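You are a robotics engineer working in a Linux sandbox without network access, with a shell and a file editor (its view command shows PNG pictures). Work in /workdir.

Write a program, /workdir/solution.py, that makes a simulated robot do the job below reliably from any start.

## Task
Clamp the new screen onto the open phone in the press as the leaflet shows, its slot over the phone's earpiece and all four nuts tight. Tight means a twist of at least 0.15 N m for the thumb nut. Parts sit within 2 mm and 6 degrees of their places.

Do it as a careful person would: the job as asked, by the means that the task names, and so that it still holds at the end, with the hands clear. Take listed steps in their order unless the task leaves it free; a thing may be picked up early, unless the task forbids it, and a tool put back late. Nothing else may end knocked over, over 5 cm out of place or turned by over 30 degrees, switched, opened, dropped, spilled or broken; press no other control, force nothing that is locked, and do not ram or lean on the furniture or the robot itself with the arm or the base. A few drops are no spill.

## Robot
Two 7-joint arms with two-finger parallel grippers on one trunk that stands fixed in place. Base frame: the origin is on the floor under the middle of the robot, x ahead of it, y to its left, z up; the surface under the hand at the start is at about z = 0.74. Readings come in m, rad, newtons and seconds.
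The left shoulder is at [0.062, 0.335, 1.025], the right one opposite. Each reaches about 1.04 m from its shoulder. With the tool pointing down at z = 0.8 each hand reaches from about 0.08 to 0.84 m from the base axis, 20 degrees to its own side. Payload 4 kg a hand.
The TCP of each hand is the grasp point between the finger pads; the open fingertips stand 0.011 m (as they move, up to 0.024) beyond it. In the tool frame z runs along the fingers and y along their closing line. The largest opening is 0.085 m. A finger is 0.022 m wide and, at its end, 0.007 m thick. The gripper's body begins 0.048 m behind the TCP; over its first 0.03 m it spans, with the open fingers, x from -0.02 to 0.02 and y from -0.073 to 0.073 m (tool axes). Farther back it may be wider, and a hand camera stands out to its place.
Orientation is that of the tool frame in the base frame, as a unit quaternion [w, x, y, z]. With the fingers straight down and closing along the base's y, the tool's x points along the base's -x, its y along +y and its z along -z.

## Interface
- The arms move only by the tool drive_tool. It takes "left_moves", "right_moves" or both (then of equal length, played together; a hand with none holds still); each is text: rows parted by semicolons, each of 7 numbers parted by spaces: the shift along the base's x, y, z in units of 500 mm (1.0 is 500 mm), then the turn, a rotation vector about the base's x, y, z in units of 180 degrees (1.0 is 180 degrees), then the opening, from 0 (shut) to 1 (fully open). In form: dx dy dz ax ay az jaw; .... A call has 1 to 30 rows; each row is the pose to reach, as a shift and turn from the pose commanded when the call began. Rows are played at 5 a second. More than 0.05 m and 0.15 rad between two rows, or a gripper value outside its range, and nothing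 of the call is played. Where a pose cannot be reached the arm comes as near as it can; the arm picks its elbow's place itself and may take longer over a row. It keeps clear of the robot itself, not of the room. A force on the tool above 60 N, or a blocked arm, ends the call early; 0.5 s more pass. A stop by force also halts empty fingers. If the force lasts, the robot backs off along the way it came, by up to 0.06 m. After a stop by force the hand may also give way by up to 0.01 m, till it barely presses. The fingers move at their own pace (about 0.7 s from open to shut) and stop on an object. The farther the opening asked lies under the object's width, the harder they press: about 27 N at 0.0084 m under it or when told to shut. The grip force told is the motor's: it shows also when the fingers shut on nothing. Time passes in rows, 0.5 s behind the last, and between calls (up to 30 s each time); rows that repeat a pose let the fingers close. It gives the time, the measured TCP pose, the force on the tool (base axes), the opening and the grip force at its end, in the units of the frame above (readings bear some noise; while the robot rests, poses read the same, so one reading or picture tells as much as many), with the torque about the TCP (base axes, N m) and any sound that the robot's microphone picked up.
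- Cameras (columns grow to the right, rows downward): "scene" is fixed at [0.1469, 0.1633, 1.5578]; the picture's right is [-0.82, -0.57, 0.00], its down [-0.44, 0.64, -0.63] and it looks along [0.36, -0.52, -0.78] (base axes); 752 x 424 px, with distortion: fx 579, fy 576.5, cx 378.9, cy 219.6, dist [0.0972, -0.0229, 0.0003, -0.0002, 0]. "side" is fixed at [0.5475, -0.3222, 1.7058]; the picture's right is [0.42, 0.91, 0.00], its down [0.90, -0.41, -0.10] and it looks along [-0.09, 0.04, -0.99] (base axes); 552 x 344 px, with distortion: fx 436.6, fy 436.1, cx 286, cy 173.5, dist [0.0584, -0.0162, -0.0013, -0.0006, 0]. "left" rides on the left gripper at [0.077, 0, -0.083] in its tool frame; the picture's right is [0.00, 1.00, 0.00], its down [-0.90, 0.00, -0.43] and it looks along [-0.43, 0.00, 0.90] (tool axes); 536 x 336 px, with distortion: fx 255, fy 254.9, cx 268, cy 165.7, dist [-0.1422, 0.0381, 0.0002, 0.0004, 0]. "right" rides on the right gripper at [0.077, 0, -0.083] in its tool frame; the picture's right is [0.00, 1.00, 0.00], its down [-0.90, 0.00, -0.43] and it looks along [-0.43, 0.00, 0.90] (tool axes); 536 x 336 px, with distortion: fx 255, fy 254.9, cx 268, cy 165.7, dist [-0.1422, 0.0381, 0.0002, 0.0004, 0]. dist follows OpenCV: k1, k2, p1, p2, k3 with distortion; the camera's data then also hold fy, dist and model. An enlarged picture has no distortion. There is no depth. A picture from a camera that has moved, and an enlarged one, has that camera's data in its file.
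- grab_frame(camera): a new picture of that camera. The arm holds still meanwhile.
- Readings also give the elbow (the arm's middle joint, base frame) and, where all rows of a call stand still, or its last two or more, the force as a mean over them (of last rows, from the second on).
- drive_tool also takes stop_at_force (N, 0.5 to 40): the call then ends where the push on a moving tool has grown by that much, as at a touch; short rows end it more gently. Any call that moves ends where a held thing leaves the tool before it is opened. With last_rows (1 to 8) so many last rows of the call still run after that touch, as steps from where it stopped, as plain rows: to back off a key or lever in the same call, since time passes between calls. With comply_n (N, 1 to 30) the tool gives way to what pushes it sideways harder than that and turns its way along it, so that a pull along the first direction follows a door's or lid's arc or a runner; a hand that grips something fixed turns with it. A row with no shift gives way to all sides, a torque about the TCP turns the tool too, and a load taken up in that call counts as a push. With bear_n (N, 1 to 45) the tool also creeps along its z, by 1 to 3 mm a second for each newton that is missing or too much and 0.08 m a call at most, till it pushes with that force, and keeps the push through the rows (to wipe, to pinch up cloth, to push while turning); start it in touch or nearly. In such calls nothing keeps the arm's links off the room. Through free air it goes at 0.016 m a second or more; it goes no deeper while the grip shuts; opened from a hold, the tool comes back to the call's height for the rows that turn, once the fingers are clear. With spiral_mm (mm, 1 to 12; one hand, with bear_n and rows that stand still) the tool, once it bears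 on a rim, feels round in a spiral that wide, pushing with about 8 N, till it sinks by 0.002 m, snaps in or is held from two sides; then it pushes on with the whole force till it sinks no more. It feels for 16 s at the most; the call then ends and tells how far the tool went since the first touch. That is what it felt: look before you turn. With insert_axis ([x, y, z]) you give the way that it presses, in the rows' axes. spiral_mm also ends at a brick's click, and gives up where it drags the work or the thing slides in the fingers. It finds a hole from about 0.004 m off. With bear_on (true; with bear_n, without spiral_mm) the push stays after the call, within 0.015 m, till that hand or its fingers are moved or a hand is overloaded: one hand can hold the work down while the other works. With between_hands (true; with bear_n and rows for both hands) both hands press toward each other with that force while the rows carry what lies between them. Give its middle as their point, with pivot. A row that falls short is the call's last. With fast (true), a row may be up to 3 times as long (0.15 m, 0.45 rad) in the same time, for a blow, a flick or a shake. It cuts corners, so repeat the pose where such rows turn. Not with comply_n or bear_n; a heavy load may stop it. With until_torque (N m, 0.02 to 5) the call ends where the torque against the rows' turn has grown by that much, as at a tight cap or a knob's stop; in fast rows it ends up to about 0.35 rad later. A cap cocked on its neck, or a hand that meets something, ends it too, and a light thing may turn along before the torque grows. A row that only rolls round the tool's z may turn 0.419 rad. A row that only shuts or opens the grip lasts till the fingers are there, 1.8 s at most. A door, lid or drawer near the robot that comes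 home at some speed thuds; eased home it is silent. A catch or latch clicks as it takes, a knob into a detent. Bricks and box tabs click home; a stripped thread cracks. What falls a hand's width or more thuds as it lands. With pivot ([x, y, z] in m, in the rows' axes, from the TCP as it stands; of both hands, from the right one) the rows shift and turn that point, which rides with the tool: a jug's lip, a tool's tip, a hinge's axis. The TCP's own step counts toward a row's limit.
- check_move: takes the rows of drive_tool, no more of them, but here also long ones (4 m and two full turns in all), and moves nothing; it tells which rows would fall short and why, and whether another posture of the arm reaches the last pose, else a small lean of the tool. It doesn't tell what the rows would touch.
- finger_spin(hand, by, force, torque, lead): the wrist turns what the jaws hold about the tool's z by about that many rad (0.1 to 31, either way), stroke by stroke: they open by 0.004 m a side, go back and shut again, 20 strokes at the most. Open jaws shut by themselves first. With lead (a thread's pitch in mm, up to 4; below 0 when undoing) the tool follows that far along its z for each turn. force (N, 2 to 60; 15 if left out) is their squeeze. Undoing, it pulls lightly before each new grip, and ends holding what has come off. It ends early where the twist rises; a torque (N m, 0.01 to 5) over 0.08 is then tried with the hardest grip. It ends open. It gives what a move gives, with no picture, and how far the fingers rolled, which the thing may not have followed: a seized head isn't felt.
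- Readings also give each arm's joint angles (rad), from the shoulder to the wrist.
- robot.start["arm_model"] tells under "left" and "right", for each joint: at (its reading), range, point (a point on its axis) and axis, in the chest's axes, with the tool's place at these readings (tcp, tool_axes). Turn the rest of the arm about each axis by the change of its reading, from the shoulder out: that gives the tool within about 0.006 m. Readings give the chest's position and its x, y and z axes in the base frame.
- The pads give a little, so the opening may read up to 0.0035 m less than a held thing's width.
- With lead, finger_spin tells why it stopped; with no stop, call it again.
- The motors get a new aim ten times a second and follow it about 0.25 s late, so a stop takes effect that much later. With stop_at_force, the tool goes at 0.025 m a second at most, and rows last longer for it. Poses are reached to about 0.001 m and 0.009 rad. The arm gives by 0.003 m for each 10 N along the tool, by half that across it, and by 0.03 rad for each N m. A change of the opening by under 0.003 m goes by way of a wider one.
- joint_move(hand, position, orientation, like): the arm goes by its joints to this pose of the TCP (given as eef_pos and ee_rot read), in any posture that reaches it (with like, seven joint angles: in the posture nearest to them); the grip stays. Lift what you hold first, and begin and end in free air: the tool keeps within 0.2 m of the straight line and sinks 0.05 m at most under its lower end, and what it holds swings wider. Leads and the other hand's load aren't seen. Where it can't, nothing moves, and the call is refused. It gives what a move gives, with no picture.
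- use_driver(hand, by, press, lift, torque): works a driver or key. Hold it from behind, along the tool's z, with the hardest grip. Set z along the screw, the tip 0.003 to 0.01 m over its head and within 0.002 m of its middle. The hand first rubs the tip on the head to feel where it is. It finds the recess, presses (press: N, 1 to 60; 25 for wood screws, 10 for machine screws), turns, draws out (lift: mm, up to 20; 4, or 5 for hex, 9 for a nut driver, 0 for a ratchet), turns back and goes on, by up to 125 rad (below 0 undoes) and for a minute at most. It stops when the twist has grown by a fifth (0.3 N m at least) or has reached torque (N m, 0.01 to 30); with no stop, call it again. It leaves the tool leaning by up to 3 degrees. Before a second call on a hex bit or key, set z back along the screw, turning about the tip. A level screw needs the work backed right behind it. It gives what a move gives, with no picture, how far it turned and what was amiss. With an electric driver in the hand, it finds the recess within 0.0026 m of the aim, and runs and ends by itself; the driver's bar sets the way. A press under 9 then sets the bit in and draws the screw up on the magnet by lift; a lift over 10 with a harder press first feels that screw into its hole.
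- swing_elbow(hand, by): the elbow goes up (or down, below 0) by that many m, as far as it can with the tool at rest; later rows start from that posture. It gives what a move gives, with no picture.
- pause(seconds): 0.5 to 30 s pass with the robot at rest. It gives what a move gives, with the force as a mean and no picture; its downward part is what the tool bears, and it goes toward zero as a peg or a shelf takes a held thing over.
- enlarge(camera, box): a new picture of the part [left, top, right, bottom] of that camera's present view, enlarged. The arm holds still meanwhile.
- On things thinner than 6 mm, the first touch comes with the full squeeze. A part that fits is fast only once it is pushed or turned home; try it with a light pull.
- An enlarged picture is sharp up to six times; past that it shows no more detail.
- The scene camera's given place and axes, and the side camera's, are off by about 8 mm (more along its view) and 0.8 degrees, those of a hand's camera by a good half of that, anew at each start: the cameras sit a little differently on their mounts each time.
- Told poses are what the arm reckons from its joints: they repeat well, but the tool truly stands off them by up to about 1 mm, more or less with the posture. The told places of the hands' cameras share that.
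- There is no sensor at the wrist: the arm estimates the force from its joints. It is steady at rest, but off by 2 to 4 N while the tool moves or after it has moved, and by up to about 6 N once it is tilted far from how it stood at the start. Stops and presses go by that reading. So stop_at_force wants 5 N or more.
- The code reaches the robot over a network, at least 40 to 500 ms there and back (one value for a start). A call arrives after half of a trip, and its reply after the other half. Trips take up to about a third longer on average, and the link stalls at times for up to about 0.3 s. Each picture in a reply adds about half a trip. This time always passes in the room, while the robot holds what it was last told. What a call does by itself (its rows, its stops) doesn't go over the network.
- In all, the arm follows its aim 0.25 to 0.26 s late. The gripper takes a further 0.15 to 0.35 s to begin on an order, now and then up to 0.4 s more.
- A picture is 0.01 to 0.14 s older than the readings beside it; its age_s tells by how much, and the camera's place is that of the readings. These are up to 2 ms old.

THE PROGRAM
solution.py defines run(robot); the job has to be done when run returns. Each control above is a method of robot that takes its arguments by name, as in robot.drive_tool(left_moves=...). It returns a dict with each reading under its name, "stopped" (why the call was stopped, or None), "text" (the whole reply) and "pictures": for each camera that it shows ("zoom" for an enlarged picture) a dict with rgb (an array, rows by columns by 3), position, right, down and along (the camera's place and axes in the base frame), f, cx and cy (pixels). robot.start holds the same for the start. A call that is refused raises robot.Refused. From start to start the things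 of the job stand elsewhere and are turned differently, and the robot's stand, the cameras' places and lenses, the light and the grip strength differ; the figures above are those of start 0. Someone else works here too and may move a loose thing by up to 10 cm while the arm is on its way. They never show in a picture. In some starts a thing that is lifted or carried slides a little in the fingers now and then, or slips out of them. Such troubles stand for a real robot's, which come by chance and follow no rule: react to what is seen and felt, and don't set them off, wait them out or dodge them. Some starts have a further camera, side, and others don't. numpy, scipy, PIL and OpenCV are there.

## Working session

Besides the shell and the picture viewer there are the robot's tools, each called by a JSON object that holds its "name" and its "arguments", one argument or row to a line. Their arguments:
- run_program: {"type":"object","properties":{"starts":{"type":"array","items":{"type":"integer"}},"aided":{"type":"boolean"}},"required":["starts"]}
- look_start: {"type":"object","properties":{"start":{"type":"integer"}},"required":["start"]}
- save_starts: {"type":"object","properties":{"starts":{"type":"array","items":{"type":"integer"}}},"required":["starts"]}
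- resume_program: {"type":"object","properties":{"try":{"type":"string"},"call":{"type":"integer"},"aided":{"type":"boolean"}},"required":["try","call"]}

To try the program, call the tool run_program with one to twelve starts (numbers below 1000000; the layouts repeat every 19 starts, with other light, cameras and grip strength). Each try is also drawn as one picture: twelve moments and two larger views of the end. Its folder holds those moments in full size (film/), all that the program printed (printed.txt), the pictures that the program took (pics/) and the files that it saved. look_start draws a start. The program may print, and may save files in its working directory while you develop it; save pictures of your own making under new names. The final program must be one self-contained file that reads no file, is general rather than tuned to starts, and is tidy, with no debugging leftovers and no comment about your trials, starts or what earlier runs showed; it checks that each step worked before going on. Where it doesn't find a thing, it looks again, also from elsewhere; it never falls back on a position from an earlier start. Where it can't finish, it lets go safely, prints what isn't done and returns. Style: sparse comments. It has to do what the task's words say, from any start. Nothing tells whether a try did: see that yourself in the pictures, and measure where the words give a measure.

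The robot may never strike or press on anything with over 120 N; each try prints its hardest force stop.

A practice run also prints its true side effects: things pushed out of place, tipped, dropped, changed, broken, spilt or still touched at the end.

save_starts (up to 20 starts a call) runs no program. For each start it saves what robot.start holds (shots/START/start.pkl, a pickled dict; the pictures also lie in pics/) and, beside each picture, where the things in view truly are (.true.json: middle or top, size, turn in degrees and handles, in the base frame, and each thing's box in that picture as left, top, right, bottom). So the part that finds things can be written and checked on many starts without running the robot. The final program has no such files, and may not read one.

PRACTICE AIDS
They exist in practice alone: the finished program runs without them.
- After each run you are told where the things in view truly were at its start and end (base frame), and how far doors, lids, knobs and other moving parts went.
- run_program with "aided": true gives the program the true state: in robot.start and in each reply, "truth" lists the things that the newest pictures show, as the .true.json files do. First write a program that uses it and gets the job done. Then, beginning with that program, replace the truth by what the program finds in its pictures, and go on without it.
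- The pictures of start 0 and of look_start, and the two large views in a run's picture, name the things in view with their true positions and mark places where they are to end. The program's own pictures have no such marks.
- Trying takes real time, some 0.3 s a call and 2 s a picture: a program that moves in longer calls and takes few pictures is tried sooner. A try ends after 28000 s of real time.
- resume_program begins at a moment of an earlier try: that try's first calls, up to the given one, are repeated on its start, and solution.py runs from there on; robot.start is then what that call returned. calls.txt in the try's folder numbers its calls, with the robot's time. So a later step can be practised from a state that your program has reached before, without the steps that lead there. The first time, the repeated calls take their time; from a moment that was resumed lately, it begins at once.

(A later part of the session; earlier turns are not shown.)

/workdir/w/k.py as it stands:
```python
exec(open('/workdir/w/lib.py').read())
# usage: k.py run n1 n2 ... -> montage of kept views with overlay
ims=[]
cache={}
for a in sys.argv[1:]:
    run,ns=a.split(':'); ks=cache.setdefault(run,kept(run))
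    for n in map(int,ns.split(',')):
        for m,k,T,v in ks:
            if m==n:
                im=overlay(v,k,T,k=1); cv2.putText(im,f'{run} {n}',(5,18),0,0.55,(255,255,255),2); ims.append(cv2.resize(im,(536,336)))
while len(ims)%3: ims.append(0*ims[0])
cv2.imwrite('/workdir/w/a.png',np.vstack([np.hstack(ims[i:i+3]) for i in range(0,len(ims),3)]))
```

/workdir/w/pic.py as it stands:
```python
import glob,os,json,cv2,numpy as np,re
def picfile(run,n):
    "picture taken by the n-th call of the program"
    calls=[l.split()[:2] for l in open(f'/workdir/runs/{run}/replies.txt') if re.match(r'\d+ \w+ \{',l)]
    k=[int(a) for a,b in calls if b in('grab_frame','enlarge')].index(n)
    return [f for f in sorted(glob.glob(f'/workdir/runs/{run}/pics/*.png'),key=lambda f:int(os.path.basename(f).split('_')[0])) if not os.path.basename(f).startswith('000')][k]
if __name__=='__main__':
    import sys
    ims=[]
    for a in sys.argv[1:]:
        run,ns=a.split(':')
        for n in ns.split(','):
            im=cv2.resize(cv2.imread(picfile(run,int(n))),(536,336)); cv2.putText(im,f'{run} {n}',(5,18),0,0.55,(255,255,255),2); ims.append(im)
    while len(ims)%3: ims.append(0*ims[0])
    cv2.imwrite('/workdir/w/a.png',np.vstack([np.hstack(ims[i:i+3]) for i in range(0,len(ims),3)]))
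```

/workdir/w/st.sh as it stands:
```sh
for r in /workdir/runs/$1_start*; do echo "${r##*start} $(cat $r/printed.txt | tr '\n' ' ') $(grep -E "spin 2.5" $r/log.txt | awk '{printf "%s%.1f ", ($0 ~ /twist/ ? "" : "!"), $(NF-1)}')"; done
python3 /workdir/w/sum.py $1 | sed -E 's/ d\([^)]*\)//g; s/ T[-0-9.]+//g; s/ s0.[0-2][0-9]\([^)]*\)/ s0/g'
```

{"name": "run_program", "arguments": {
  "starts": [112,113,114,115,116,117,118,119,120,121,122,123]
}}

```text
start 112: the program ran to its end; ended at 1637 s after 523 calls; force stops 0; side effects: none; picture: runs/030_start112/film.png
truly, at the start (base frame, m): press pad middle [0.546, -0.375, 0.755], turned -86.0 degrees; open phone middle [0.594, -0.134, 0.746], turned -85.0 degrees; new screen middle [0.698, -0.369, 0.754], turned -90.0 degrees; pressure bar middle [0.606, -0.005, 0.748], turned 12.0 degrees; pressure bar middle [0.726, -0.149, 0.748], turned -34.0 degrees; thumb nut middle [0.568, -0.209, 0.749], turned -100.0 degrees; thumb nut middle [0.559, -0.063, 0.749], turned 94.0 degrees; thumb nut middle [0.521, -0.227, 0.749], turned -117.0 degrees; thumb nut middle [0.645, -0.062, 0.749], turned -106.0 degrees; yellow patch lead middle [0.588, 0.075, 0.742]; long parts mat middle [0.622, -0.372, 0.747], turned -88.0 degrees; white patch lead middle [0.589, 0.183, 0.742]; yellow usb plug middle [0.707, 0.053, 0.744], turned -90.0 degrees; yellow barrel plug middle [0.708, 0.097, 0.745], turned -90.0 degrees
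truly, at the end (base frame, m): press pad middle [0.67, -0.255, 0.756], turned -90.0 degrees; open phone middle [0.67, -0.255, 0.762], turned -90.0 degrees; new screen middle [0.67, -0.254, 0.766], turned -90.0 degrees; pressure bar middle [0.705, -0.255, 0.773], turned 90.0 degrees; pressure bar middle [0.637, -0.255, 0.773], turned 90.0 degrees; thumb nut middle [0.636, -0.297, 0.786], turned -145.0 degrees; thumb nut middle [0.636, -0.213, 0.786], turned 61.0 degrees; thumb nut middle [0.704, -0.213, 0.786], turned -156.0 degrees; thumb nut middle [0.704, -0.297, 0.786], turned -140.0 degrees; long parts mat middle [0.622, -0.372, 0.747], turned -88.0 degrees; leaflet middle [0.889, -0.235, 0.875], turned -90.0 degrees; yellow usb plug middle [0.707, 0.053, 0.744], turned -90.0 degrees; yellow patch lead middle [0.588, 0.075, 0.742]; yellow barrel plug middle [0.708, 0.097, 0.745], turned -90.0 degrees
The screen is clamped.

start 113: the program ran to its end; ended at 1529 s after 517 calls; force stops 0; side effects: none; picture: runs/030_start113/film.png
truly, at the start (base frame, m): press pad middle [0.459, -0.375, 0.755], turned -90.0 degrees; open phone middle [0.436, -0.151, 0.746], turned -95.0 degrees; new screen middle [0.611, -0.38, 0.754], turned -94.0 degrees; pressure bar middle [0.628, -0.14, 0.748], turned -90.0 degrees; pressure bar middle [0.5, 0.001, 0.748], turned 13.0 degrees; thumb nut middle [0.558, -0.167, 0.749], turned -69.0 degrees; thumb nut middle [0.417, -0.282, 0.749], turned -36.0 degrees; thumb nut middle [0.446, -0.228, 0.749], turned -62.0 degrees; thumb nut middle [0.45, -0.07, 0.749], turned 172.0 degrees; yellow patch lead middle [0.488, 0.075, 0.742]; long parts mat middle [0.535, -0.378, 0.747], turned -92.0 degrees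; white patch lead middle [0.489, 0.183, 0.742]; yellow usb plug middle [0.607, 0.053, 0.744], turned -90.0 degrees; yellow barrel plug middle [0.608, 0.097, 0.745], turned -90.0 degrees; white usb plug middle [0.607, 0.161, 0.744], turned -90.0 degrees; white usb-c plug middle [0.608, 0.205, 0.743], turned -90.0 degrees
truly, at the end (base frame, m): press pad middle [0.57, -0.255, 0.756], turned -90.0 degrees; open phone middle [0.57, -0.255, 0.762], turned -90.0 degrees; new screen middle [0.571, -0.255, 0.766], turned -90.0 degrees; pressure bar middle [0.536, -0.255, 0.773], turned -90.0 degrees; pressure bar middle [0.604, -0.255, 0.773], turned 90.0 degrees; thumb nut middle [0.536, -0.213, 0.786], turned 172.0 degrees; thumb nut middle [0.604, -0.213, 0.786], turned -91.0 degrees; thumb nut middle [0.536, -0.297, 0.786], turned -95.0 degrees; thumb nut middle [0.604, -0.297, 0.786], turned 139.0 degrees; long parts mat middle [0.535, -0.378, 0.747], turned -92.0 degrees; leaflet middle [0.794, -0.264, 0.875], turned -90.0 degrees; yellow usb plug middle [0.607, 0.053, 0.744], turned -90.0 degrees; yellow patch lead middle [0.488, 0.075, 0.742]; blue patch lead middle [0.488, 0.291, 0.743]; yellow barrel plug middle [0.608, 0.097, 0.745], turned -90.0 degrees; white patch lead middle [0.489, 0.183, 0.742]
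The screen is clamped.

start 114: the program ran to its end; ended at 1544 s after 498 calls; force stops 0; side effects: none; picture: runs/030_start114/film.png
truly, at the start (base frame, m): press pad middle [0.434, -0.419, 0.755], turned -84.0 degrees; open phone middle [0.4, -0.197, 0.746], turned 175.0 degrees; new screen middle [0.586, -0.409, 0.754], turned -88.0 degrees; pressure bar middle [0.536, -0.162, 0.748], turned 175.0 degrees; pressure bar middle [0.653, -0.153, 0.748], turned 97.0 degrees; thumb nut middle [0.627, -0.038, 0.749], turned 94.0 degrees; thumb nut middle [0.603, -0.099, 0.749], turned 172.0 degrees; thumb nut middle [0.441, -0.293, 0.749], turned -13.0 degrees; thumb nut middle [0.526, -0.025, 0.749], turned -78.0 degrees; yellow usb plug middle [0.607, 0.053, 0.744], turned -90.0 degrees; yellow patch lead middle [0.488, 0.075, 0.742]; yellow barrel plug middle [0.608, 0.097, 0.745], turned -90.0 degrees; white usb plug middle [0.607, 0.161, 0.744], turned -90.0 degrees; white patch lead middle [0.489, 0.183, 0.742]; white usb-c plug middle [0.608, 0.205, 0.743], turned -90.0 degrees; long parts mat middle [0.51, -0.414, 0.747], turned -86.0 degrees
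truly, at the end (base frame, m): press pad middle [0.57, -0.255, 0.756], turned -90.0 degrees; open phone middle [0.57, -0.255, 0.762], turned -90.0 degrees; new screen middle [0.57, -0.255, 0.766], turned -90.0 degrees; pressure bar middle [0.605, -0.255, 0.773], turned -90.0 degrees; pressure bar middle [0.536, -0.255, 0.773], turned 90.0 degrees; thumb nut middle [0.604, -0.297, 0.786], turned 59.0 degrees; thumb nut middle [0.536, -0.297, 0.786], turned 134.0 degrees; thumb nut middle [0.604, -0.213, 0.786], turned -42.0 degrees; thumb nut middle [0.536, -0.213, 0.786], turned -111.0 degrees; long parts mat middle [0.51, -0.414, 0.747], turned -86.0 degrees; leaflet middle [0.789, -0.235, 0.875], turned -90.0 degrees; yellow usb plug middle [0.607, 0.053, 0.744], turned -90.0 degrees; yellow patch lead middle [0.488, 0.075, 0.742]; blue patch lead middle [0.488, 0.291, 0.743]; yellow barrel plug middle [0.608, 0.097, 0.745], turned -90.0 degrees; white patch lead middle [0.489, 0.183, 0.742]
The screen is clamped.

start 115: the program ran to its end; ended at 1679 s after 542 calls; force stops 0; side effects: none; picture: runs/030_start115/film.png
truly, at the start (base frame, m): press pad middle [0.488, -0.516, 0.755], turned -90.0 degrees; open phone middle [0.502, -0.102, 0.746], turned -91.0 degrees; new screen middle [0.64, -0.523, 0.754], turned -94.0 degrees; pressure bar middle [0.631, -0.256, 0.748], turned -163.0 degrees; pressure bar middle [0.676, -0.133, 0.748], turned 52.0 degrees; thumb nut middle [0.447, -0.349, 0.749], turned 107.0 degrees; thumb nut middle [0.457, -0.21, 0.749], turned 56.0 degrees; thumb nut middle [0.529, -0.363, 0.749], turned 68.0 degrees; thumb nut middle [0.473, -0.263, 0.749], turned -151.0 degrees; yellow patch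 lead middle [0.538, -0.025, 0.742]; white patch lead middle [0.539, 0.083, 0.742]; yellow usb plug middle [0.657, -0.047, 0.744], turned -90.0 degrees; yellow barrel plug middle [0.658, -0.003, 0.745], turned -90.0 degrees; white usb plug middle [0.657, 0.061, 0.744], turned -90.0 degrees
truly, at the end (base frame, m): press pad middle [0.62, -0.355, 0.756], turned -90.0 degrees; open phone middle [0.62, -0.355, 0.762], turned -90.0 degrees; new screen middle [0.62, -0.354, 0.766], turned -90.0 degrees; pressure bar middle [0.655, -0.355, 0.773], turned 90.0 degrees; pressure bar middle [0.586, -0.354, 0.773], turned -90.0 degrees; thumb nut middle [0.654, -0.397, 0.786], turned 64.0 degrees; thumb nut middle [0.654, -0.313, 0.786], turned 27.0 degrees; thumb nut middle [0.586, -0.397, 0.786], turned 42.0 degrees; thumb nut middle [0.586, -0.313, 0.786], turned 174.0 degrees; long parts mat middle [0.564, -0.52, 0.747], turned -92.0 degrees; leaflet middle [0.846, -0.328, 0.875], turned -90.0 degrees; yellow usb plug middle [0.657, -0.047, 0.744], turned -90.0 degrees; yellow patch lead middle [0.538, -0.025, 0.742]; yellow barrel plug middle [0.658, -0.003, 0.745], turned -90.0 degrees
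The screen is clamped.

start 116: the program ran to its end; ended at 1510 s after 477 calls; force stops 0; side effects: none; picture: runs/030_start116/film.png
truly, at the start (base frame, m): press pad middle [0.341, -0.507, 0.755], turned -89.0 degrees; open phone middle [0.388, -0.193, 0.746], turned 89.0 degrees; new screen middle [0.493, -0.51, 0.754], turned -93.0 degrees; pressure bar middle [0.488, -0.174, 0.748], turned -78.0 degrees; pressure bar middle [0.547, -0.167, 0.748], turned -85.0 degrees; thumb nut middle [0.281, -0.291, 0.749], turned -113.0 degrees; thumb nut middle [0.315, -0.115, 0.749], turned 46.0 degrees; thumb nut middle [0.339, -0.276, 0.749], turned 36.0 degrees; thumb nut middle [0.324, -0.366, 0.749], turned 36.0 degrees; long parts mat middle [0.417, -0.509, 0.747], turned -91.0 degrees; yellow patch lead middle [0.388, -0.025, 0.742]; white patch lead middle [0.389, 0.083, 0.742]; yellow barrel plug middle [0.508, -0.003, 0.745], turned -90.0 degrees; yellow usb plug middle [0.507, -0.047, 0.744], turned -90.0 degrees; white usb plug middle [0.507, 0.061, 0.744], turned -90.0 degrees; white usb-c plug middle [0.508, 0.105, 0.743], turned -90.0 degrees
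truly, at the end (base frame, m): press pad middle [0.47, -0.355, 0.756], turned -90.0 degrees; open phone middle [0.47, -0.355, 0.762], turned -90.0 degrees; new screen middle [0.47, -0.354, 0.766], turned -90.0 degrees; pressure bar middle [0.436, -0.355, 0.773], turned 90.0 degrees; pressure bar middle [0.505, -0.355, 0.773], turned 90.0 degrees; thumb nut middle [0.436, -0.397, 0.786], turned -151.0 degrees; thumb nut middle [0.436, -0.313, 0.786], turned 4.0 degrees; thumb nut middle [0.504, -0.397, 0.786], turned 7.0 degrees; thumb nut middle [0.504, -0.313, 0.786], turned 12.0 degrees; long parts mat middle [0.417, -0.509, 0.747], turned -91.0 degrees; leaflet middle [0.689, -0.335, 0.875], turned -90.0 degrees; yellow usb plug middle [0.507, -0.047, 0.744], turned -90.0 degrees; yellow patch lead middle [0.388, -0.025, 0.742]; blue patch lead middle [0.388, 0.191, 0.743]; yellow barrel plug middle [0.508, -0.003, 0.745], turned -90.0 degrees; blue network plug middle [0.509, 0.213, 0.745], turned -90.0 degrees
The screen is clamped.

start 117: the program ran to its end; ended at 1714 s after 553 calls; force stops 0; side effects: none; picture: runs/030_start117/film.png
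truly, at the start (base frame, m): press pad middle [0.454, -0.503, 0.755], turned -91.0 degrees; open phone middle [0.506, -0.221, 0.746], turned -82.0 degrees; new screen middle [0.605, -0.512, 0.754], turned -95.0 degrees; pressure bar middle [0.464, -0.111, 0.748], turned 145.0 degrees; pressure bar middle [0.625, -0.144, 0.748], turned -97.0 degrees; thumb nut middle [0.441, -0.369, 0.749], turned 29.0 degrees; thumb nut middle [0.467, -0.309, 0.749], turned -109.0 degrees; thumb nut middle [0.431, -0.415, 0.749], turned -89.0 degrees; thumb nut middle [0.384, -0.137, 0.749], turned -110.0 degrees; long parts mat middle [0.53, -0.508, 0.747], turned -93.0 degrees; yellow patch lead middle [0.488, -0.025, 0.742]; white patch lead middle [0.489, 0.083, 0.742]; yellow barrel plug middle [0.608, -0.003, 0.745], turned -90.0 degrees; yellow usb plug middle [0.607, -0.047, 0.744], turned -90.0 degrees; blue patch lead middle [0.488, 0.191, 0.743]; white usb plug middle [0.607, 0.061, 0.744], turned -90.0 degrees
truly, at the end (base frame, m): press pad middle [0.57, -0.355, 0.756], turned -90.0 degrees; open phone middle [0.57, -0.354, 0.762], turned -90.0 degrees; new screen middle [0.571, -0.354, 0.766], turned -90.0 degrees; pressure bar middle [0.605, -0.355, 0.773], turned 90.0 degrees; pressure bar middle [0.536, -0.355, 0.773], turned 90.0 degrees; thumb nut middle [0.536, -0.313, 0.786], turned -5.0 degrees; thumb nut middle [0.604, -0.397, 0.786], turned -149.0 degrees; thumb nut middle [0.604, -0.313, 0.786], turned -121.0 degrees; thumb nut middle [0.536, -0.397, 0.786], turned -139.0 degrees; long parts mat middle [0.53, -0.508, 0.747], turned -93.0 degrees; leaflet middle [0.791, -0.293, 0.875], turned -89.0 degrees; yellow usb plug middle [0.607, -0.047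, 0.744], turned -90.0 degrees; yellow patch lead middle [0.488, -0.025, 0.742]; yellow barrel plug middle [0.608, -0.003, 0.745], turned -90.0 degrees; blue patch lead middle [0.488, 0.191, 0.743]
The screen is clamped.

start 118: the program ran to its end; ended at 1664 s after 509 calls; force stops 0; side effects: none; picture: runs/030_start118/film.png
truly, at the start (base frame, m): press pad middle [0.544, -0.41, 0.755], turned -92.0 degrees; open phone middle [0.591, -0.063, 0.746], turned 44.0 degrees; new screen middle [0.696, -0.42, 0.754], turned -96.0 degrees; pressure bar middle [0.69, -0.051, 0.748], turned 79.0 degrees; pressure bar middle [0.757, -0.13, 0.748], turned -96.0 degrees; thumb nut middle [0.548, -0.161, 0.749], turned -164.0 degrees; thumb nut middle [0.591, -0.182, 0.749], turned 96.0 degrees; thumb nut middle [0.528, -0.259, 0.749], turned -44.0 degrees; thumb nut middle [0.499, -0.308, 0.749], turned -69.0 degrees; yellow patch lead middle [0.588, 0.075, 0.742]; long parts mat middle [0.62, -0.415, 0.747], turned -94.0 degrees; white patch lead middle [0.589, 0.183, 0.742]
truly, at the end (base frame, m): press pad middle [0.67, -0.255, 0.756], turned -90.0 degrees; open phone middle [0.67, -0.255, 0.762], turned -90.0 degrees; new screen middle [0.67, -0.255, 0.766], turned -90.0 degrees; pressure bar middle [0.704, -0.255, 0.773], turned 89.0 degrees; pressure bar middle [0.636, -0.255, 0.773], turned -90.0 degrees; thumb nut middle [0.704, -0.297, 0.786], turned 166.0 degrees; thumb nut middle [0.636, -0.213, 0.786], turned 118.0 degrees; thumb nut middle [0.636, -0.297, 0.786], turned -81.0 degrees; thumb nut middle [0.704, -0.213, 0.786], turned -109.0 degrees; long parts mat middle [0.62, -0.415, 0.747], turned -94.0 degrees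; leaflet middle [0.892, -0.227, 0.875], turned -91.0 degrees; yellow usb plug middle [0.707, 0.053, 0.744], turned -90.0 degrees; yellow patch lead middle [0.588, 0.075, 0.742]; yellow barrel plug middle [0.708, 0.097, 0.745], turned -90.0 degrees
The screen is clamped.

start 119: the program ran to its end; ended at 1666 s after 522 calls; force stops 0; side effects: none; picture: runs/030_start119/film.png
truly, at the start (base frame, m): press pad middle [0.541, -0.419, 0.755], turned -84.0 degrees; open phone middle [0.567, -0.105, 0.746], turned 177.0 degrees; new screen middle [0.693, -0.408, 0.754], turned -88.0 degrees; pressure bar middle [0.657, -0.137, 0.748], turned -116.0 degrees; pressure bar middle [0.748, -0.118, 0.748], turned -104.0 degrees; thumb nut middle [0.49, -0.308, 0.749], turned 168.0 degrees; thumb nut middle [0.494, -0.176, 0.749], turned 166.0 degrees; thumb nut middle [0.608, 0.022, 0.747], turned -73.0 degrees; thumb nut middle [0.735, 0.009, 0.748], turned -143.0 degrees; yellow patch lead middle [0.588, 0.075, 0.742]; long parts mat middle [0.617, -0.413, 0.747], turned -86.0 degrees; yellow usb plug middle [0.707, 0.053, 0.744], turned -90.0 degrees; white patch lead middle [0.589, 0.183, 0.742]; yellow barrel plug middle [0.708, 0.097, 0.745], turned -90.0 degrees; white usb plug middle [0.707, 0.161, 0.744], turned -90.0 degrees; white usb-c plug middle [0.708, 0.205, 0.743], turned -90.0 degrees
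truly, at the end (base frame, m): press pad middle [0.67, -0.255, 0.756], turned -90.0 degrees; open phone middle [0.67, -0.255, 0.762], turned -90.0 degrees; new screen middle [0.67, -0.255, 0.766], turned -90.0 degrees; pressure bar middle [0.704, -0.255, 0.773], turned -90.0 degrees; pressure bar middle [0.636, -0.255, 0.773], turned -90.0 degrees; thumb nut middle [0.704, -0.213, 0.786], turned 130.0 degrees; thumb nut middle [0.636, -0.297, 0.786], turned 130.0 degrees; thumb nut middle [0.704, -0.297, 0.786], turned -111.0 degrees; thumb nut middle [0.636, -0.213, 0.786], turned 175.0 degrees; long parts mat middle [0.617, -0.413, 0.747], turned -86.0 degrees; leaflet middle [0.889, -0.235, 0.875], turned -90.0 degrees; yellow usb plug middle [0.707, 0.053, 0.744], turned -90.0 degrees; yellow patch lead middle [0.588, 0.075, 0.742]; yellow barrel plug middle [0.708, 0.097, 0.745], turned -90.0 degrees
The screen is clamped.

start 120: the program ran to its end; ended at 1667 s after 523 calls; force stops 0; side effects: none; picture: runs/030_start120/film.png
truly, at the start (base frame, m): press pad middle [0.534, -0.368, 0.755], turned -88.0 degrees; open phone middle [0.544, -0.085, 0.746], turned 11.0 degrees; new screen middle [0.686, -0.368, 0.754], turned -92.0 degrees; pressure bar middle [0.655, -0.132, 0.748], turned 114.0 degrees; pressure bar middle [0.739, -0.134, 0.748], turned 103.0 degrees; thumb nut middle [0.577, -0.249, 0.749], turned -163.0 degrees; thumb nut middle [0.524, -0.223, 0.749], turned 107.0 degrees; thumb nut middle [0.477, -0.184, 0.748], turned -163.0 degrees; thumb nut middle [0.724, -0.007, 0.749], turned 132.0 degrees; long parts mat middle [0.61, -0.368, 0.747], turned -90.0 degrees; yellow patch lead middle [0.588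, 0.075, 0.742]; yellow usb plug middle [0.707, 0.053, 0.744], turned -90.0 degrees; white patch lead middle [0.589, 0.183, 0.742]; yellow barrel plug middle [0.708, 0.097, 0.745], turned -90.0 degrees; white usb plug middle [0.707, 0.161, 0.744], turned -90.0 degrees; white usb-c plug middle [0.708, 0.205, 0.743], turned -90.0 degrees
truly, at the end (base frame, m): press pad middle [0.67, -0.255, 0.756], turned -90.0 degrees; open phone middle [0.67, -0.255, 0.762], turned -90.0 degrees; new screen middle [0.67, -0.255, 0.766], turned -90.0 degrees; pressure bar middle [0.704, -0.254, 0.773], turned -90.0 degrees; pressure bar middle [0.636, -0.255, 0.773], turned -90.0 degrees; thumb nut middle [0.704, -0.213, 0.786], turned 147.0 degrees; thumb nut middle [0.636, -0.297, 0.786], turned 61.0 degrees; thumb nut middle [0.704, -0.297, 0.786], turned 167.0 degrees; thumb nut middle [0.636, -0.213, 0.786], turned 86.0 degrees; long parts mat middle [0.61, -0.368, 0.747], turned -90.0 degrees; leaflet middle [0.889, -0.235, 0.875], turned -90.0 degrees; yellow usb plug middle [0.707, 0.053, 0.744], turned -90.0 degrees; yellow patch lead middle [0.588, 0.075, 0.742]; yellow barrel plug middle [0.708, 0.097, 0.745], turned -90.0 degrees
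The screen is clamped.

start 121: the program ran to its end; ended at 1590 s after 601 calls; force stops 0; side effects: none; picture: runs/030_start121/film.png
truly, at the start (base frame, m): press pad middle [0.493, -0.413, 0.755], turned -89.0 degrees; open phone middle [0.512, -0.139, 0.746], turned -85.0 degrees; new screen middle [0.645, -0.415, 0.754], turned -93.0 degrees; pressure bar middle [0.622, -0.1, 0.748], turned -78.0 degrees; pressure bar middle [0.69, -0.087, 0.748], turned -91.0 degrees; thumb nut middle [0.466, -0.254, 0.749], turned 82.0 degrees; thumb nut middle [0.515, -0.244, 0.749], turned 7.0 degrees; thumb nut middle [0.486, -0.328, 0.749], turned -122.0 degrees; thumb nut middle [0.515, 0.005, 0.748], turned 60.0 degrees; yellow patch lead middle [0.538, 0.075, 0.742]; white patch lead middle [0.539, 0.183, 0.742]; yellow usb plug middle [0.657, 0.053, 0.744], turned -90.0 degrees; yellow barrel plug middle [0.658, 0.097, 0.745], turned -90.0 degrees; long parts mat middle [0.569, -0.414, 0.747], turned -91.0 degrees; white usb plug middle [0.657, 0.161, 0.744], turned -90.0 degrees; blue patch lead middle [0.538, 0.291, 0.743]
truly, at the end (base frame, m): press pad middle [0.62, -0.255, 0.756], turned -90.0 degrees; open phone middle [0.62, -0.255, 0.762], turned -90.0 degrees; new screen middle [0.62, -0.255, 0.766], turned -90.0 degrees; pressure bar middle [0.586, -0.255, 0.773], turned -90.0 degrees; pressure bar middle [0.654, -0.255, 0.773], turned -91.0 degrees; thumb nut middle [0.586, -0.297, 0.786], turned -172.0 degrees; thumb nut middle [0.654, -0.297, 0.786], turned 112.0 degrees; thumb nut middle [0.654, -0.213, 0.786], turned 14.0 degrees; thumb nut middle [0.586, -0.213, 0.786], turned 0.0 degrees; long parts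 mat middle [0.569, -0.414, 0.747], turned -91.0 degrees; leaflet middle [0.839, -0.235, 0.875], turned -90.0 degrees; yellow usb plug middle [0.657, 0.053, 0.744], turned -90.0 degrees; yellow patch lead middle [0.538, 0.075, 0.742]; yellow barrel plug middle [0.658, 0.097, 0.745], turned -90.0 degrees; blue patch lead middle [0.538, 0.291, 0.743]
Stopped: the nut could not be put in its place.
Not done: nuts onto the studs, nuts tightened.

start 122: the program ran to its end; ended at 1676 s after 562 calls; force stops 0; side effects: none; picture: runs/030_start122/film.png
truly, at the start (base frame, m): press pad middle [0.742, 0.078, 0.755], turned -43.0 degrees; open phone middle [0.65, 0.365, 0.746], turned 140.0 degrees; new screen middle [0.85, 0.185, 0.754], turned -47.0 degrees; pressure bar middle [0.55, 0.428, 0.748], turned 79.0 degrees; pressure bar middle [0.565, 0.187, 0.748], turned -59.0 degrees; thumb nut middle [0.458, 0.362, 0.749], turned 34.0 degrees; thumb nut middle [0.544, 0.308, 0.749], turned 125.0 degrees; thumb nut middle [0.739, 0.202, 0.749], turned -165.0 degrees; thumb nut middle [0.498, 0.268, 0.749], turned 145.0 degrees; yellow usb plug middle [0.534, 0.538, 0.744], turned -45.0 degrees; yellow barrel plug middle [0.503, 0.569, 0.745], turned -45.0 degrees; yellow patch lead middle [0.433, 0.469, 0.742]; white usb plug middle [0.457, 0.614, 0.744], turned -45.0 degrees; white patch lead middle [0.357, 0.546, 0.742]; white usb-c plug middle [0.426, 0.645, 0.743], turned -45.0 degrees; blue network plug middle [0.382, 0.692, 0.745], turned -45.0 degrees
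truly, at the end (base frame, m): press pad middle [0.725, 0.293, 0.756], turned -45.0 degrees; open phone middle [0.725, 0.293, 0.762], turned -45.0 degrees; new screen middle [0.726, 0.293, 0.766], turned -45.0 degrees; pressure bar middle [0.749, 0.318, 0.773], turned -45.0 degrees; pressure bar middle [0.7, 0.269, 0.773], turned -45.0 degrees; thumb nut middle [0.779, 0.288, 0.786], turned -21.0 degrees; thumb nut middle [0.671, 0.299, 0.786], turned 61.0 degrees; thumb nut middle [0.73, 0.24, 0.786], turned -168.0 degrees; thumb nut middle [0.719, 0.347, 0.786], turned 122.0 degrees; long parts mat middle [0.796, 0.132, 0.747], turned -45.0 degrees; leaflet middle [0.865, 0.462, 0.875], turned -45.0 degrees; yellow usb plug middle [0.534, 0.538, 0.744], turned -45.0 degrees; yellow patch lead middle [0.433, 0.469, 0.742]; yellow barrel plug middle [0.503, 0.569, 0.745], turned -45.0 degrees
The screen is clamped.

start 123: the program ran to its end; ended at 1863 s after 544 calls; force stops 0; side effects: none; picture: runs/030_start123/film.png
truly, at the start (base frame, m): press pad middle [0.459, -0.447, 0.755], turned -88.0 degrees; open phone middle [0.505, -0.057, 0.746], turned 72.0 degrees; new screen middle [0.611, -0.447, 0.754], turned -92.0 degrees; pressure bar middle [0.637, -0.174, 0.748], turned 87.0 degrees; pressure bar middle [0.441, -0.291, 0.748], turned -126.0 degrees; thumb nut middle [0.46, -0.156, 0.749], turned 69.0 degrees; thumb nut middle [0.4, -0.145, 0.749], turned -169.0 degrees; thumb nut middle [0.368, -0.353, 0.747], turned -16.0 degrees; thumb nut middle [0.553, -0.165, 0.749], turned 174.0 degrees; yellow usb plug middle [0.607, 0.003, 0.744], turned -90.0 degrees; yellow patch lead middle [0.488, 0.025, 0.742];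 yellow barrel plug middle [0.608, 0.047, 0.745], turned -90.0 degrees; white usb plug middle [0.607, 0.111, 0.744], turned -90.0 degrees; white patch lead middle [0.489, 0.133, 0.742]; white usb-c plug middle [0.608, 0.155, 0.743], turned -90.0 degrees; blue network plug middle [0.609, 0.219, 0.745], turned -90.0 degrees
truly, at the end (base frame, m): press pad middle [0.57, -0.305, 0.756], turned -90.0 degrees; open phone middle [0.57, -0.305, 0.762], turned -90.0 degrees; new screen middle [0.571, -0.306, 0.766], turned -90.0 degrees; pressure bar middle [0.535, -0.305, 0.773], turned 90.0 degrees; pressure bar middle [0.604, -0.305, 0.773], turned -90.0 degrees; thumb nut middle [0.536, -0.263, 0.786], turned 34.0 degrees; thumb nut middle [0.604, -0.347, 0.786], turned 95.0 degrees; thumb nut middle [0.604, -0.263, 0.786], turned -52.0 degrees; thumb nut middle [0.536, -0.347, 0.786], turned 137.0 degrees; long parts mat middle [0.535, -0.447, 0.747], turned -90.0 degrees; leaflet middle [0.791, -0.29, 0.875], turned -90.0 degrees; yellow usb plug middle [0.607, 0.003, 0.744], turned -90.0 degrees; yellow patch lead middle [0.488, 0.025, 0.742]; blue patch lead middle [0.488, 0.241, 0.743]; yellow barrel plug middle [0.608, 0.047, 0.745], turned -90.0 degrees
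The screen is clamped.
```

```bash
cd /workdir && sh w/st.sh 030 | cut -c1-700 | grep -E "start|Stopp"; grep -v "notice [bps]" runs/030_start121/log.txt | awk '/install nut/{c++} c>=4' | head -120 | cut -c1-200
```

```text
121 Stopped: the nut could not be put in its place. Not done: nuts onto the studs, nuts tightened.  
start112 | pad@21 | phone@46 LOW0.08 | phone@53 | screen@86 r(0.3 -0.1) top13.2 | bar@113 | bar@142 s0.63(-0.2 -1.0 -0.4|0.1 0.1) | nut@170 | nut@235 | nut@300 | nut@371
start113 | pad@23 | phone@48 SLID@67(0.3 -2.9|0.6 -0.0) | screen@72 r(0.1 -0.5) s1.00(-0.4 1.1 -0.4|-0.0 0.4) top12.7 DRAG@100 top13.0 | bar@108 STOPPED@122 s0 s0 | bar@129 SLID@146(-0.7 -2.5|-0.0 0.1) | bar@161 | nut@190 | nut@257 | nut@325 | nut@390
start114 | pad@21 | phone@48 | screen@71 r(0.0 0.0) top13.2 | bar@100 | bar@128 | nut@157 | nut@224 | nut@290 | nut@360
start115 | pad@22 | phone@54 | screen@79 r(-0.0 0.1) top13.2 | bar@112 | bar@140 SLID@155(0.7 -2.2|-0.1 -0.0) | nut@168 | nut@234 | nut@308 | nut@383 LOST@396 s0 s0 | nut@403
start116 | pad@22 | phone@47 SLID@61(-1.6 0.2|0.0 -0.1) | screen@70 r(-0.1 -0.2) s1.00(-0.4 1.0 0.2|0.0 0.2) top13.2 | bar@98 | bar@126 | nut@154 | nut@221 | nut@288 | nut@354
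start117 | pad@22 | phone@45 | screen@70 r(-0.0 0.1) top13.0 | bar@101 | bar@129 SLID@144(1.6 0.1|0.1 -0.2) | nut@158 | nut@228 | nut@297 | nut@364
start118 | pad@23 | phone@47 | screen@73 SLID@87(1.6 1.2|0.3 -0.0) r(0.3 0.1) top12.9 | bar@109 | bar@139 LOW0.00 | bar@147 g4.08 | nut@180 | nut@250 s0.76(1.0 -0.1 1.0|-0.0 -0.3) | nut@317 | nut@390
start119 | pad@23 s0.91(-0.3 0.3 -1.4|-0.1 0.5) | phone@51 LOW0.01 | phone@58 | screen@86 r(-0.2 0.1) top13.2 | bar@116 | bar@146 | nut@177 | nut@241 | nut@314 | nut@384 h0.57 | nut@400
start120 | pad@20 | phone@43 | screen@67 r(0.4 0.2) top13.4 | bar@108 | bar@141 | nut@170 | nut@241 s0.92(1.1 0.4 0.9|0.2 -0.2) | nut@307 | nut@373 h0.61
start121 | pad@23 | phone@46 | screen@70 r(0.2 0.0) top13.0 | bar@105 | bar@134 s0 s0 s0 | bar@156 g3.19 | nut@195 | nut@260 | nut@327 LOST@339 s0 s0 | nut@346 | nut@418 h0.26 SLID@432(0.4 -0.0|3.3 -2.8) | nut@437 LOST@449 s0 s0 | nut@456 h0.52 h0.52 h0.62 SLID@472(1.8 -1.1|0.0 -1.8) h0.57 SLID@476(-1.8 1.4|0.1 1.6) h0.57 s0 s0.69(0.8 -0.1 -8.3|-0.3 -1.3) s0.69(0.6 1.1 -6.4|0.7 -0.2) | nut@490 s0 s0.73(0.4 0.0 -8.8|-0.3 -1.0) s0.69(0.7 1.2 -6.2|0.8 -0.1) LOW0.35 | nut@506 | nut@510 | nut@526 | nut@530 LOW0.31 | nut@541 | nut@545 | nut@552 | nut@559 | nut@566 LOW0.42 | nut@577 EXC
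start122 | pad@22 | phone@69 g5.59 STOPPED@83 s0 s0 | phone@89 | screen@116 g4.33 LOST@144 top13.1 | bar@152 SLID@165(-0.4 -3.0|-0.1 -0.1) | bar@181 | nut@213 | nut@283 | nut@353 | nut@420
start123 | pad@22 | phone@48 | screen@77 r(0.1 -0.0) top13.4 | bar@108 | bar@136 | nut@169 | nut@235 | nut@309 LOW0.00 | nut@317 | nut@324 | nut@389
[346] install nut 932.3
[348]   notice nut 2 [0.94, 0.92, 0.88, 0.75, 0.75, 0.75] (-103.6 10.5 -11.9 | 0.0 0.1 -11.5) (-104.9 261.8 -11.8 | 0.0 0.0 7.3)
[351]   notice nut 2 [0.91, 0.86, 0.86] (-103.5 10.9 -11.9 | 0.0 0.1 -11.5)
[351]  grasp 0.0088 (0.0 0.0 26.5 | 180.0 0.0 15.0) 0.0324
[354]  low look 0.9896 (-103.4 10.7 -11.9 | 0.1 -0.0 -0.0) 
[358]  closed 0.024 26.0 (-0.2 -0.3 27.0 | -179.8 -0.3 15.1)
[359]  hold 0.9688 (-0.1 0.3 26.3 | -179.6 0.1 -180.0) (-0.0 0.3 0.7 | 0.4 0.1 -0.0)
[361]  hold 0.8718 (-0.2 0.4 26.6 | -179.3 0.0 -180.0) (0.1 0.1 -0.3 | 0.3 0.0 -0.0)
[363]  local press 0.45 (-0.3 0.1 0.0 | 0.0 -0.0 0.0)
[363]  hold 0.9744 (-0.7 0.3 26.4 | -179.2 0.5 -180.0) (0.5 -0.1 0.2 | 0.1 -0.4 0.0)
[367]  hold 0.8974 (0.2 0.5 26.2 | -179.2 -0.0 -180.0) (-0.9 0.3 0.3 | 0.0 0.5 -0.0)
[368]  down True 0.0019 0.0347 (-0.8 -0.1 1.9 | 0.1 0.5 0.0) [-0.2  1.4  1.1]
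[370]  hold 0.9271 (-0.1 0.7 26.9 | -179.3 0.4 -180.0) (0.3 0.2 -0.7 | -0.1 -0.4 -0.0)
[374]  hold 0.9167 (-0.4 0.3 26.5 | -179.4 0.2 -180.0) (0.3 -0.4 0.4 | -0.0 0.2 -0.0)
[375]  down True 0.0008 0.0339 (-0.2 -0.4 0.8 | 0.0 0.3 0.0) [0.1 0.8 3.5]
[379]  seated 0.9048 (-0.0 0.2 0.4 | 0.2 -0.3 0.0)
[383]  nut top 0.044 989.2
[389]  spin 15.0796 {} None 15.08 0.0316
[395]  nut top 0.0417 1075.2
[401]  spin 15.0796 {} None 15.08 0.0285
[406]  nut top 0.0392 1160.3
[412]  spin 5.4759 {} None 5.48 0.0295
[418]  nut top 0.0383 1204.9
[418] install nut 1204.9
[422]   notice nut 1 [0.89, 0.88] (-105.5 261.3 -14.4 | 0.0 0.0 7.2)
[422]  grasp 0.045 (0.0 -0.0 26.5 | 180.0 0.0 -0.0) 0.0324
[425]  low look 0.9167 (-104.7 258.5 -11.8 | -16.6 -0.0 -0.1) 
[431]  closed 0.0264 28.7 (0.2 0.1 26.2 | 179.9 0.2 -0.0)
[432]  hold 0.2623 (-0.2 0.1 26.2 | -176.7 2.6 179.4) (0.4 0.1 -0.0 | 3.3 -2.8 0.6)
[433]  spot (-160.0 220.0 -12.0 | 0.0 0.0 -150.0)
[437] install nut 1241.8
[441]   notice nut 1 [0.89, 0.88] (-158.7 217.0 -11.8 | -0.0 -0.0 -150.0)
[441]  grasp 0.0084 (-0.0 0.0 26.5 | 180.0 0.0 180.0) 0.0324
[444]  low look 0.9792 (-158.6 217.0 -11.8 | 0.1 0.0 0.2) 
[447]  closed 0.0252 27.0 (-0.1 -0.6 26.7 | 179.9 -0.1 -179.8)
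[448]  hold 0.8913 (-0.2 0.1 26.3 | -179.4 -0.3 -180.0) (0.1 0.1 0.4 | 0.6 0.2 -0.0)
[449]  lost
[454]  seated 0.125 (3.9 0.2 11.8 | -0.4 0.4 0.0)
[456]  seated 0.0952 (0.7 0.1 -1.6 | 0.3 -2.9 0.2)
[456] install nut 1273.3
[458]   notice nut 1 [0.67, 0.65, 0.62, 0.61, 0.58, 0.06] (-184.5 237.0 -11.7 | 0.0 0.0 1.7)
[461]   notice nut 1 [0.73, 0.71] (-184.6 237.3 -11.7 | 0.0 0.0 -0.4)
[461]  grasp 0.0729 (0.0 0.0 26.5 | 180.0 0.0 15.0) 0.0324
[464]  low look 0.75 (-185.2 237.7 -14.1 | 0.1 -0.1 -4.9) 
[467]  closed 0.024 26.0 (-0.0 -0.3 26.5 | -179.9 -0.0 14.9)
[468]  hold 0.5238 (-0.7 -0.0 27.4 | 179.9 -0.6 180.0) (0.6 -0.0 -0.9 | -0.1 0.6 0.0)
[470]  hold 0.5238 (-0.7 0.5 28.0 | 179.9 -0.5 180.0) (0.0 0.5 -0.5 | -0.0 -0.1 -0.0)
[472]  local press 0.5484 (-0.1 0.2 -0.0 | 0.0 0.0 -0.0)
[472]  hold 0.619 (-2.5 0.6 29.1 | 179.9 1.3 180.0) (1.8 0.1 -1.1 | 0.0 -1.8 -0.0)
[476]  hold 0.5714 (-0.7 0.4 27.7 | 180.0 -0.2 -180.0) (-1.8 -0.2 1.4 | 0.1 1.6 -0.0)
[480]  hold 0.5714 (-1.2 0.4 28.2 | 179.9 0.1 -180.0) (0.5 -0.0 -0.5 | -0.0 -0.3 0.0)
[481]  down False -0.0028 0.0321 (0.4 -0.1 -2.8 | -0.3 -0.3 -0.2) [-0.3  1.7  2. ]
[485]  seated 0.1786 (0.2 0.4 -1.5 | -0.2 -0.7 0.0)
[488]  seated 0.6905 (0.8 -0.1 -8.3 | -0.3 -1.3 2.4)
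[490]  seated 0.6875 (0.6 1.1 -6.4 | 0.7 -0.2 -4.8)
[490] install nut 1333.7
[492]   notice nut 2 [0.98, 0.98, 0.97, 0.97, 0.87, 0.84] (-37.2 42.4 15.1 | 0.0 0.0 -0.0) EDGE(35.9 287.1 -8.4 | -0.0 0.0 -80.6)
[493]  seated 0.2143 (-0.1 0.2 -0.8 | -0.5 -3.2 -0.2)
[495]  seated 0.7262 (0.4 0.0 -8.8 | -0.3 -1.0 0.2)
[497]  seated 0.6875 (0.7 1.2 -6.2 | 0.8 -0.1 -4.8)
[499]   notice nut 2 [0.98, 0.83, 0.7, 0.69] (-34.0 42.4 21.5 | 0.0 0.0 -0.0)
[499]  grasp 1.2637 (0.0 -0.0 29.0 | 180.0 0.0 -0.0) 0.0324
[502]   notice nut 2 [0.98, 0.72, 0.7] (-34.0 42.3 21.6 | 0.0 0.0 0.0)
[502]  grasp 1.2637 (0.0 -0.0 29.0 | 180.0 0.0 -0.0) 0.0324
[505]  low look 0.3452 (-30.6 43.7 30.1 | 5.1 2.4 -1.6) 
[506] install nut 1367.0
[510]   notice nut 1 [0.11]
[510] install nut 1374.3
[514]   notice nut 3 [0.83, 0.8, 0.75, 0.75, 0.57, 0.56] EDGE(37.1 304.1 -5.3 | -0.0 0.0 -89.9) (-36.9 37.7 17.1 | 0.0 0.0 0.1) EDGE(35.3 347.9 -11.9 | 0.0 -0.0 95.3)
[517]   notice nut 3 [0.89, 0.76, 0.73, 0.62] (-35.8 41.6 17.7 | 0.0 0.0 3.2)
[517]  grasp 2.5447 (0.0 0.0 31.5 | 180.0 0.0 15.0) 0.0324
[520]  low look 0.8162 (-34.4 42.2 25.3 | -0.1 0.0 4.3) HUB
[520]  tip None None
[524]  closed 0.0156 0.1 (-0.0 0.0 33.3 | -179.8 0.1 15.2)
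[526] install nut 1410.5
[530]   notice nut 0 [0.22, 0.09]
[530] install nut 1416.5
[534]   notice nut 2 [0.81, 0.78, 0.77, 0.76, 0.61, 0.58] EDGE(35.3 305.4 -11.9 | -0.0 0.0 -90.6) (-35.8 38.5 18.1 | 0.0 0.0 -0.0)
[537]   notice nut 2 [1.0, 0.88, 0.74, 0.32] (-33.5 41.9 21.4 | 0.0 0.0 -0.0)
[537]  grasp 1.2637 (0.0 -0.0 29.0 | 180.0 0.0 -0.0) 0.0324
[540]  low look 0.3095 (-35.3 42.4 24.4 | 2.8 25.8 -0.4) 
[541] install nut 1442.0
[545]   notice nut 1 [0.12]
[545] install nut 1448.6
[549]   notice nut 3 [0.81, 0.8, 0.71, 0.61, 0.6, 0.59] (-35.3 38.6 18.3 | 0.0 0.0 -0.0) EDGE(36.4 305.2 -12.2 | -0.0 0.0 -91.3) EDGE(36.1 348.5 -11.9 | -0.1 0.0 -101.2)
[552]   notice nut 1 [0.29, 0.03]
[552] install nut 1468.8
[556]   notice nut 3 [0.79, 0.77, 0.75, 0.74, 0.6, 0.6] EDGE(35.3 305.1 -11.9 | -0.0 0.0 -90.7) (-35.9 37.9 17.6 | 0.0 0.0 -0.0) EDGE(36.4 348.4 -12.8 | 0.0 -0.0 89.2)
[559]   notice nut 1 [0.15, 0.14, 0.1]
[559] install nut 1488.8
[563]   notice nut 3 [0.8, 0.72, 0.47, 0.28, 0.26, 0.23] EDGE(35.9 351.6 -13.2 | -0.0 0.0 -93.1) EDGE(36.1 306.0 -11.7 | -0.0 0.0 -89.5) EDGE(-45.1 18.6 -12.0 | -0.1 -0.0 -116.9)
[566]   notice nut 1 [0.12, 0.06]
[566] install nut 1508.7
[570]   notice nut 1 [0.88, 0.74, 0.28, 0.2] (-34.6 42.8 18.7 | 0.0 0.0 0.1)
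[570]  grasp 2.514 (0.0 -0.0 31.5 | 180.0 0.0 -0.0) 0.0324
[573]   notice nut 1 [1.0, 0.74, 0.69] (-33.9 41.9 21.2 | 0.0 0.0 0.1)
[573]  grasp 1.2636 (0.0 -0.0 29.0 | 180.0 0.0 -0.0) 0.0324
[576]  low look 0.4167 (-35.6 43.0 24.5 | 6.3 26.8 3.5) 
[577] install nut 1528.2
[581]   notice nut 1 [0.93, 0.93, 0.88, 0.84, 0.81, 0.8] (-31.3 41.8 27.2 | 0.0 0.0 -0.0)
[583]   notice nut 1 [0.95, 0.88, 0.83, 0.73, 0.71, 0.68] (-33.1 41.6 22.8 | 0.0 0.0 0.0)
[585]   notice nut 1 [0.87, 0.86, 0.86, 0.85, 0.85, 0.84] (-31.8 43.5 25.7 | 0.0 0.0 -0.0)
[587]   notice nut 1 [0.86, 0.85, 0.83, 0.77, 0.76, 0.76] (-33.6 39.3 16.4 | 0.0 0.0 -0.0)
[589]   notice nut 1 [0.98, 0.98, 0.98, 0.98, 0.69, 0.68] (-33.7 43.9 17.0 | 0.0 0.0 0.0)
[591]   notice nut 1 [0.83, 0.83, 0.82, 0.82, 0.81, 0.81] (-34.2 42.9 20.6 | 0.0 0.0 0.0)
[593]   notice nut 1 [0.48, 0.47, 0.42, 0.06, 0.04] (-32.6 41.6 19.3 | 0.0 0.0 -0.0)
[595]   notice nut 3 [0.84, 0.81, 0.74, 0.69, 0.61, 0.61] EDGE(33.7 304.5 -12.2 | -0.0 0.0 -91.4) (-33.6 41.6 21.2 | 0.0 0.0 -0.0) EDGE(34.9 348.0 -11.9 | 0.0 -0.0 89.6)
[598]   notice nut 1 [0.09, 0.06]
[598] Traceback (most recent call last):
  File "solution.py", line 1523, in run
    job.do(steps)
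    ~~~~~~^^^^^^^
  File "solution.py", line 1498, in do
    tops = {stud: self.fasten(stud, bar_tops[stud[0]]) for stud in ((x, y), (-x, -y), (x, -y), (-x, y))}
                  ~~~~~~~~~~~^^^^^^^^^^^^^^^^^^^^^^^^^
  File "solution.py", line 1456, in fasten
    nut = self.install(NUT, self.bench.at(*stud, NUT_LEVEL), STUD_TOP)
  File "solution.py", line 1364, in install
    raise Trouble("the %s could not be put in its place" % kind.name)
<run_path>.Trouble: the nut could not be put in its place
```

```bash
cd /workdir && python3 w/k.py 030_start121:444,464,468,488,505,520 && cp w/a.png w/b.png && python3 w/pic.py 030_start121:444,464,468,488,505,520
```

```text
(no output)
```

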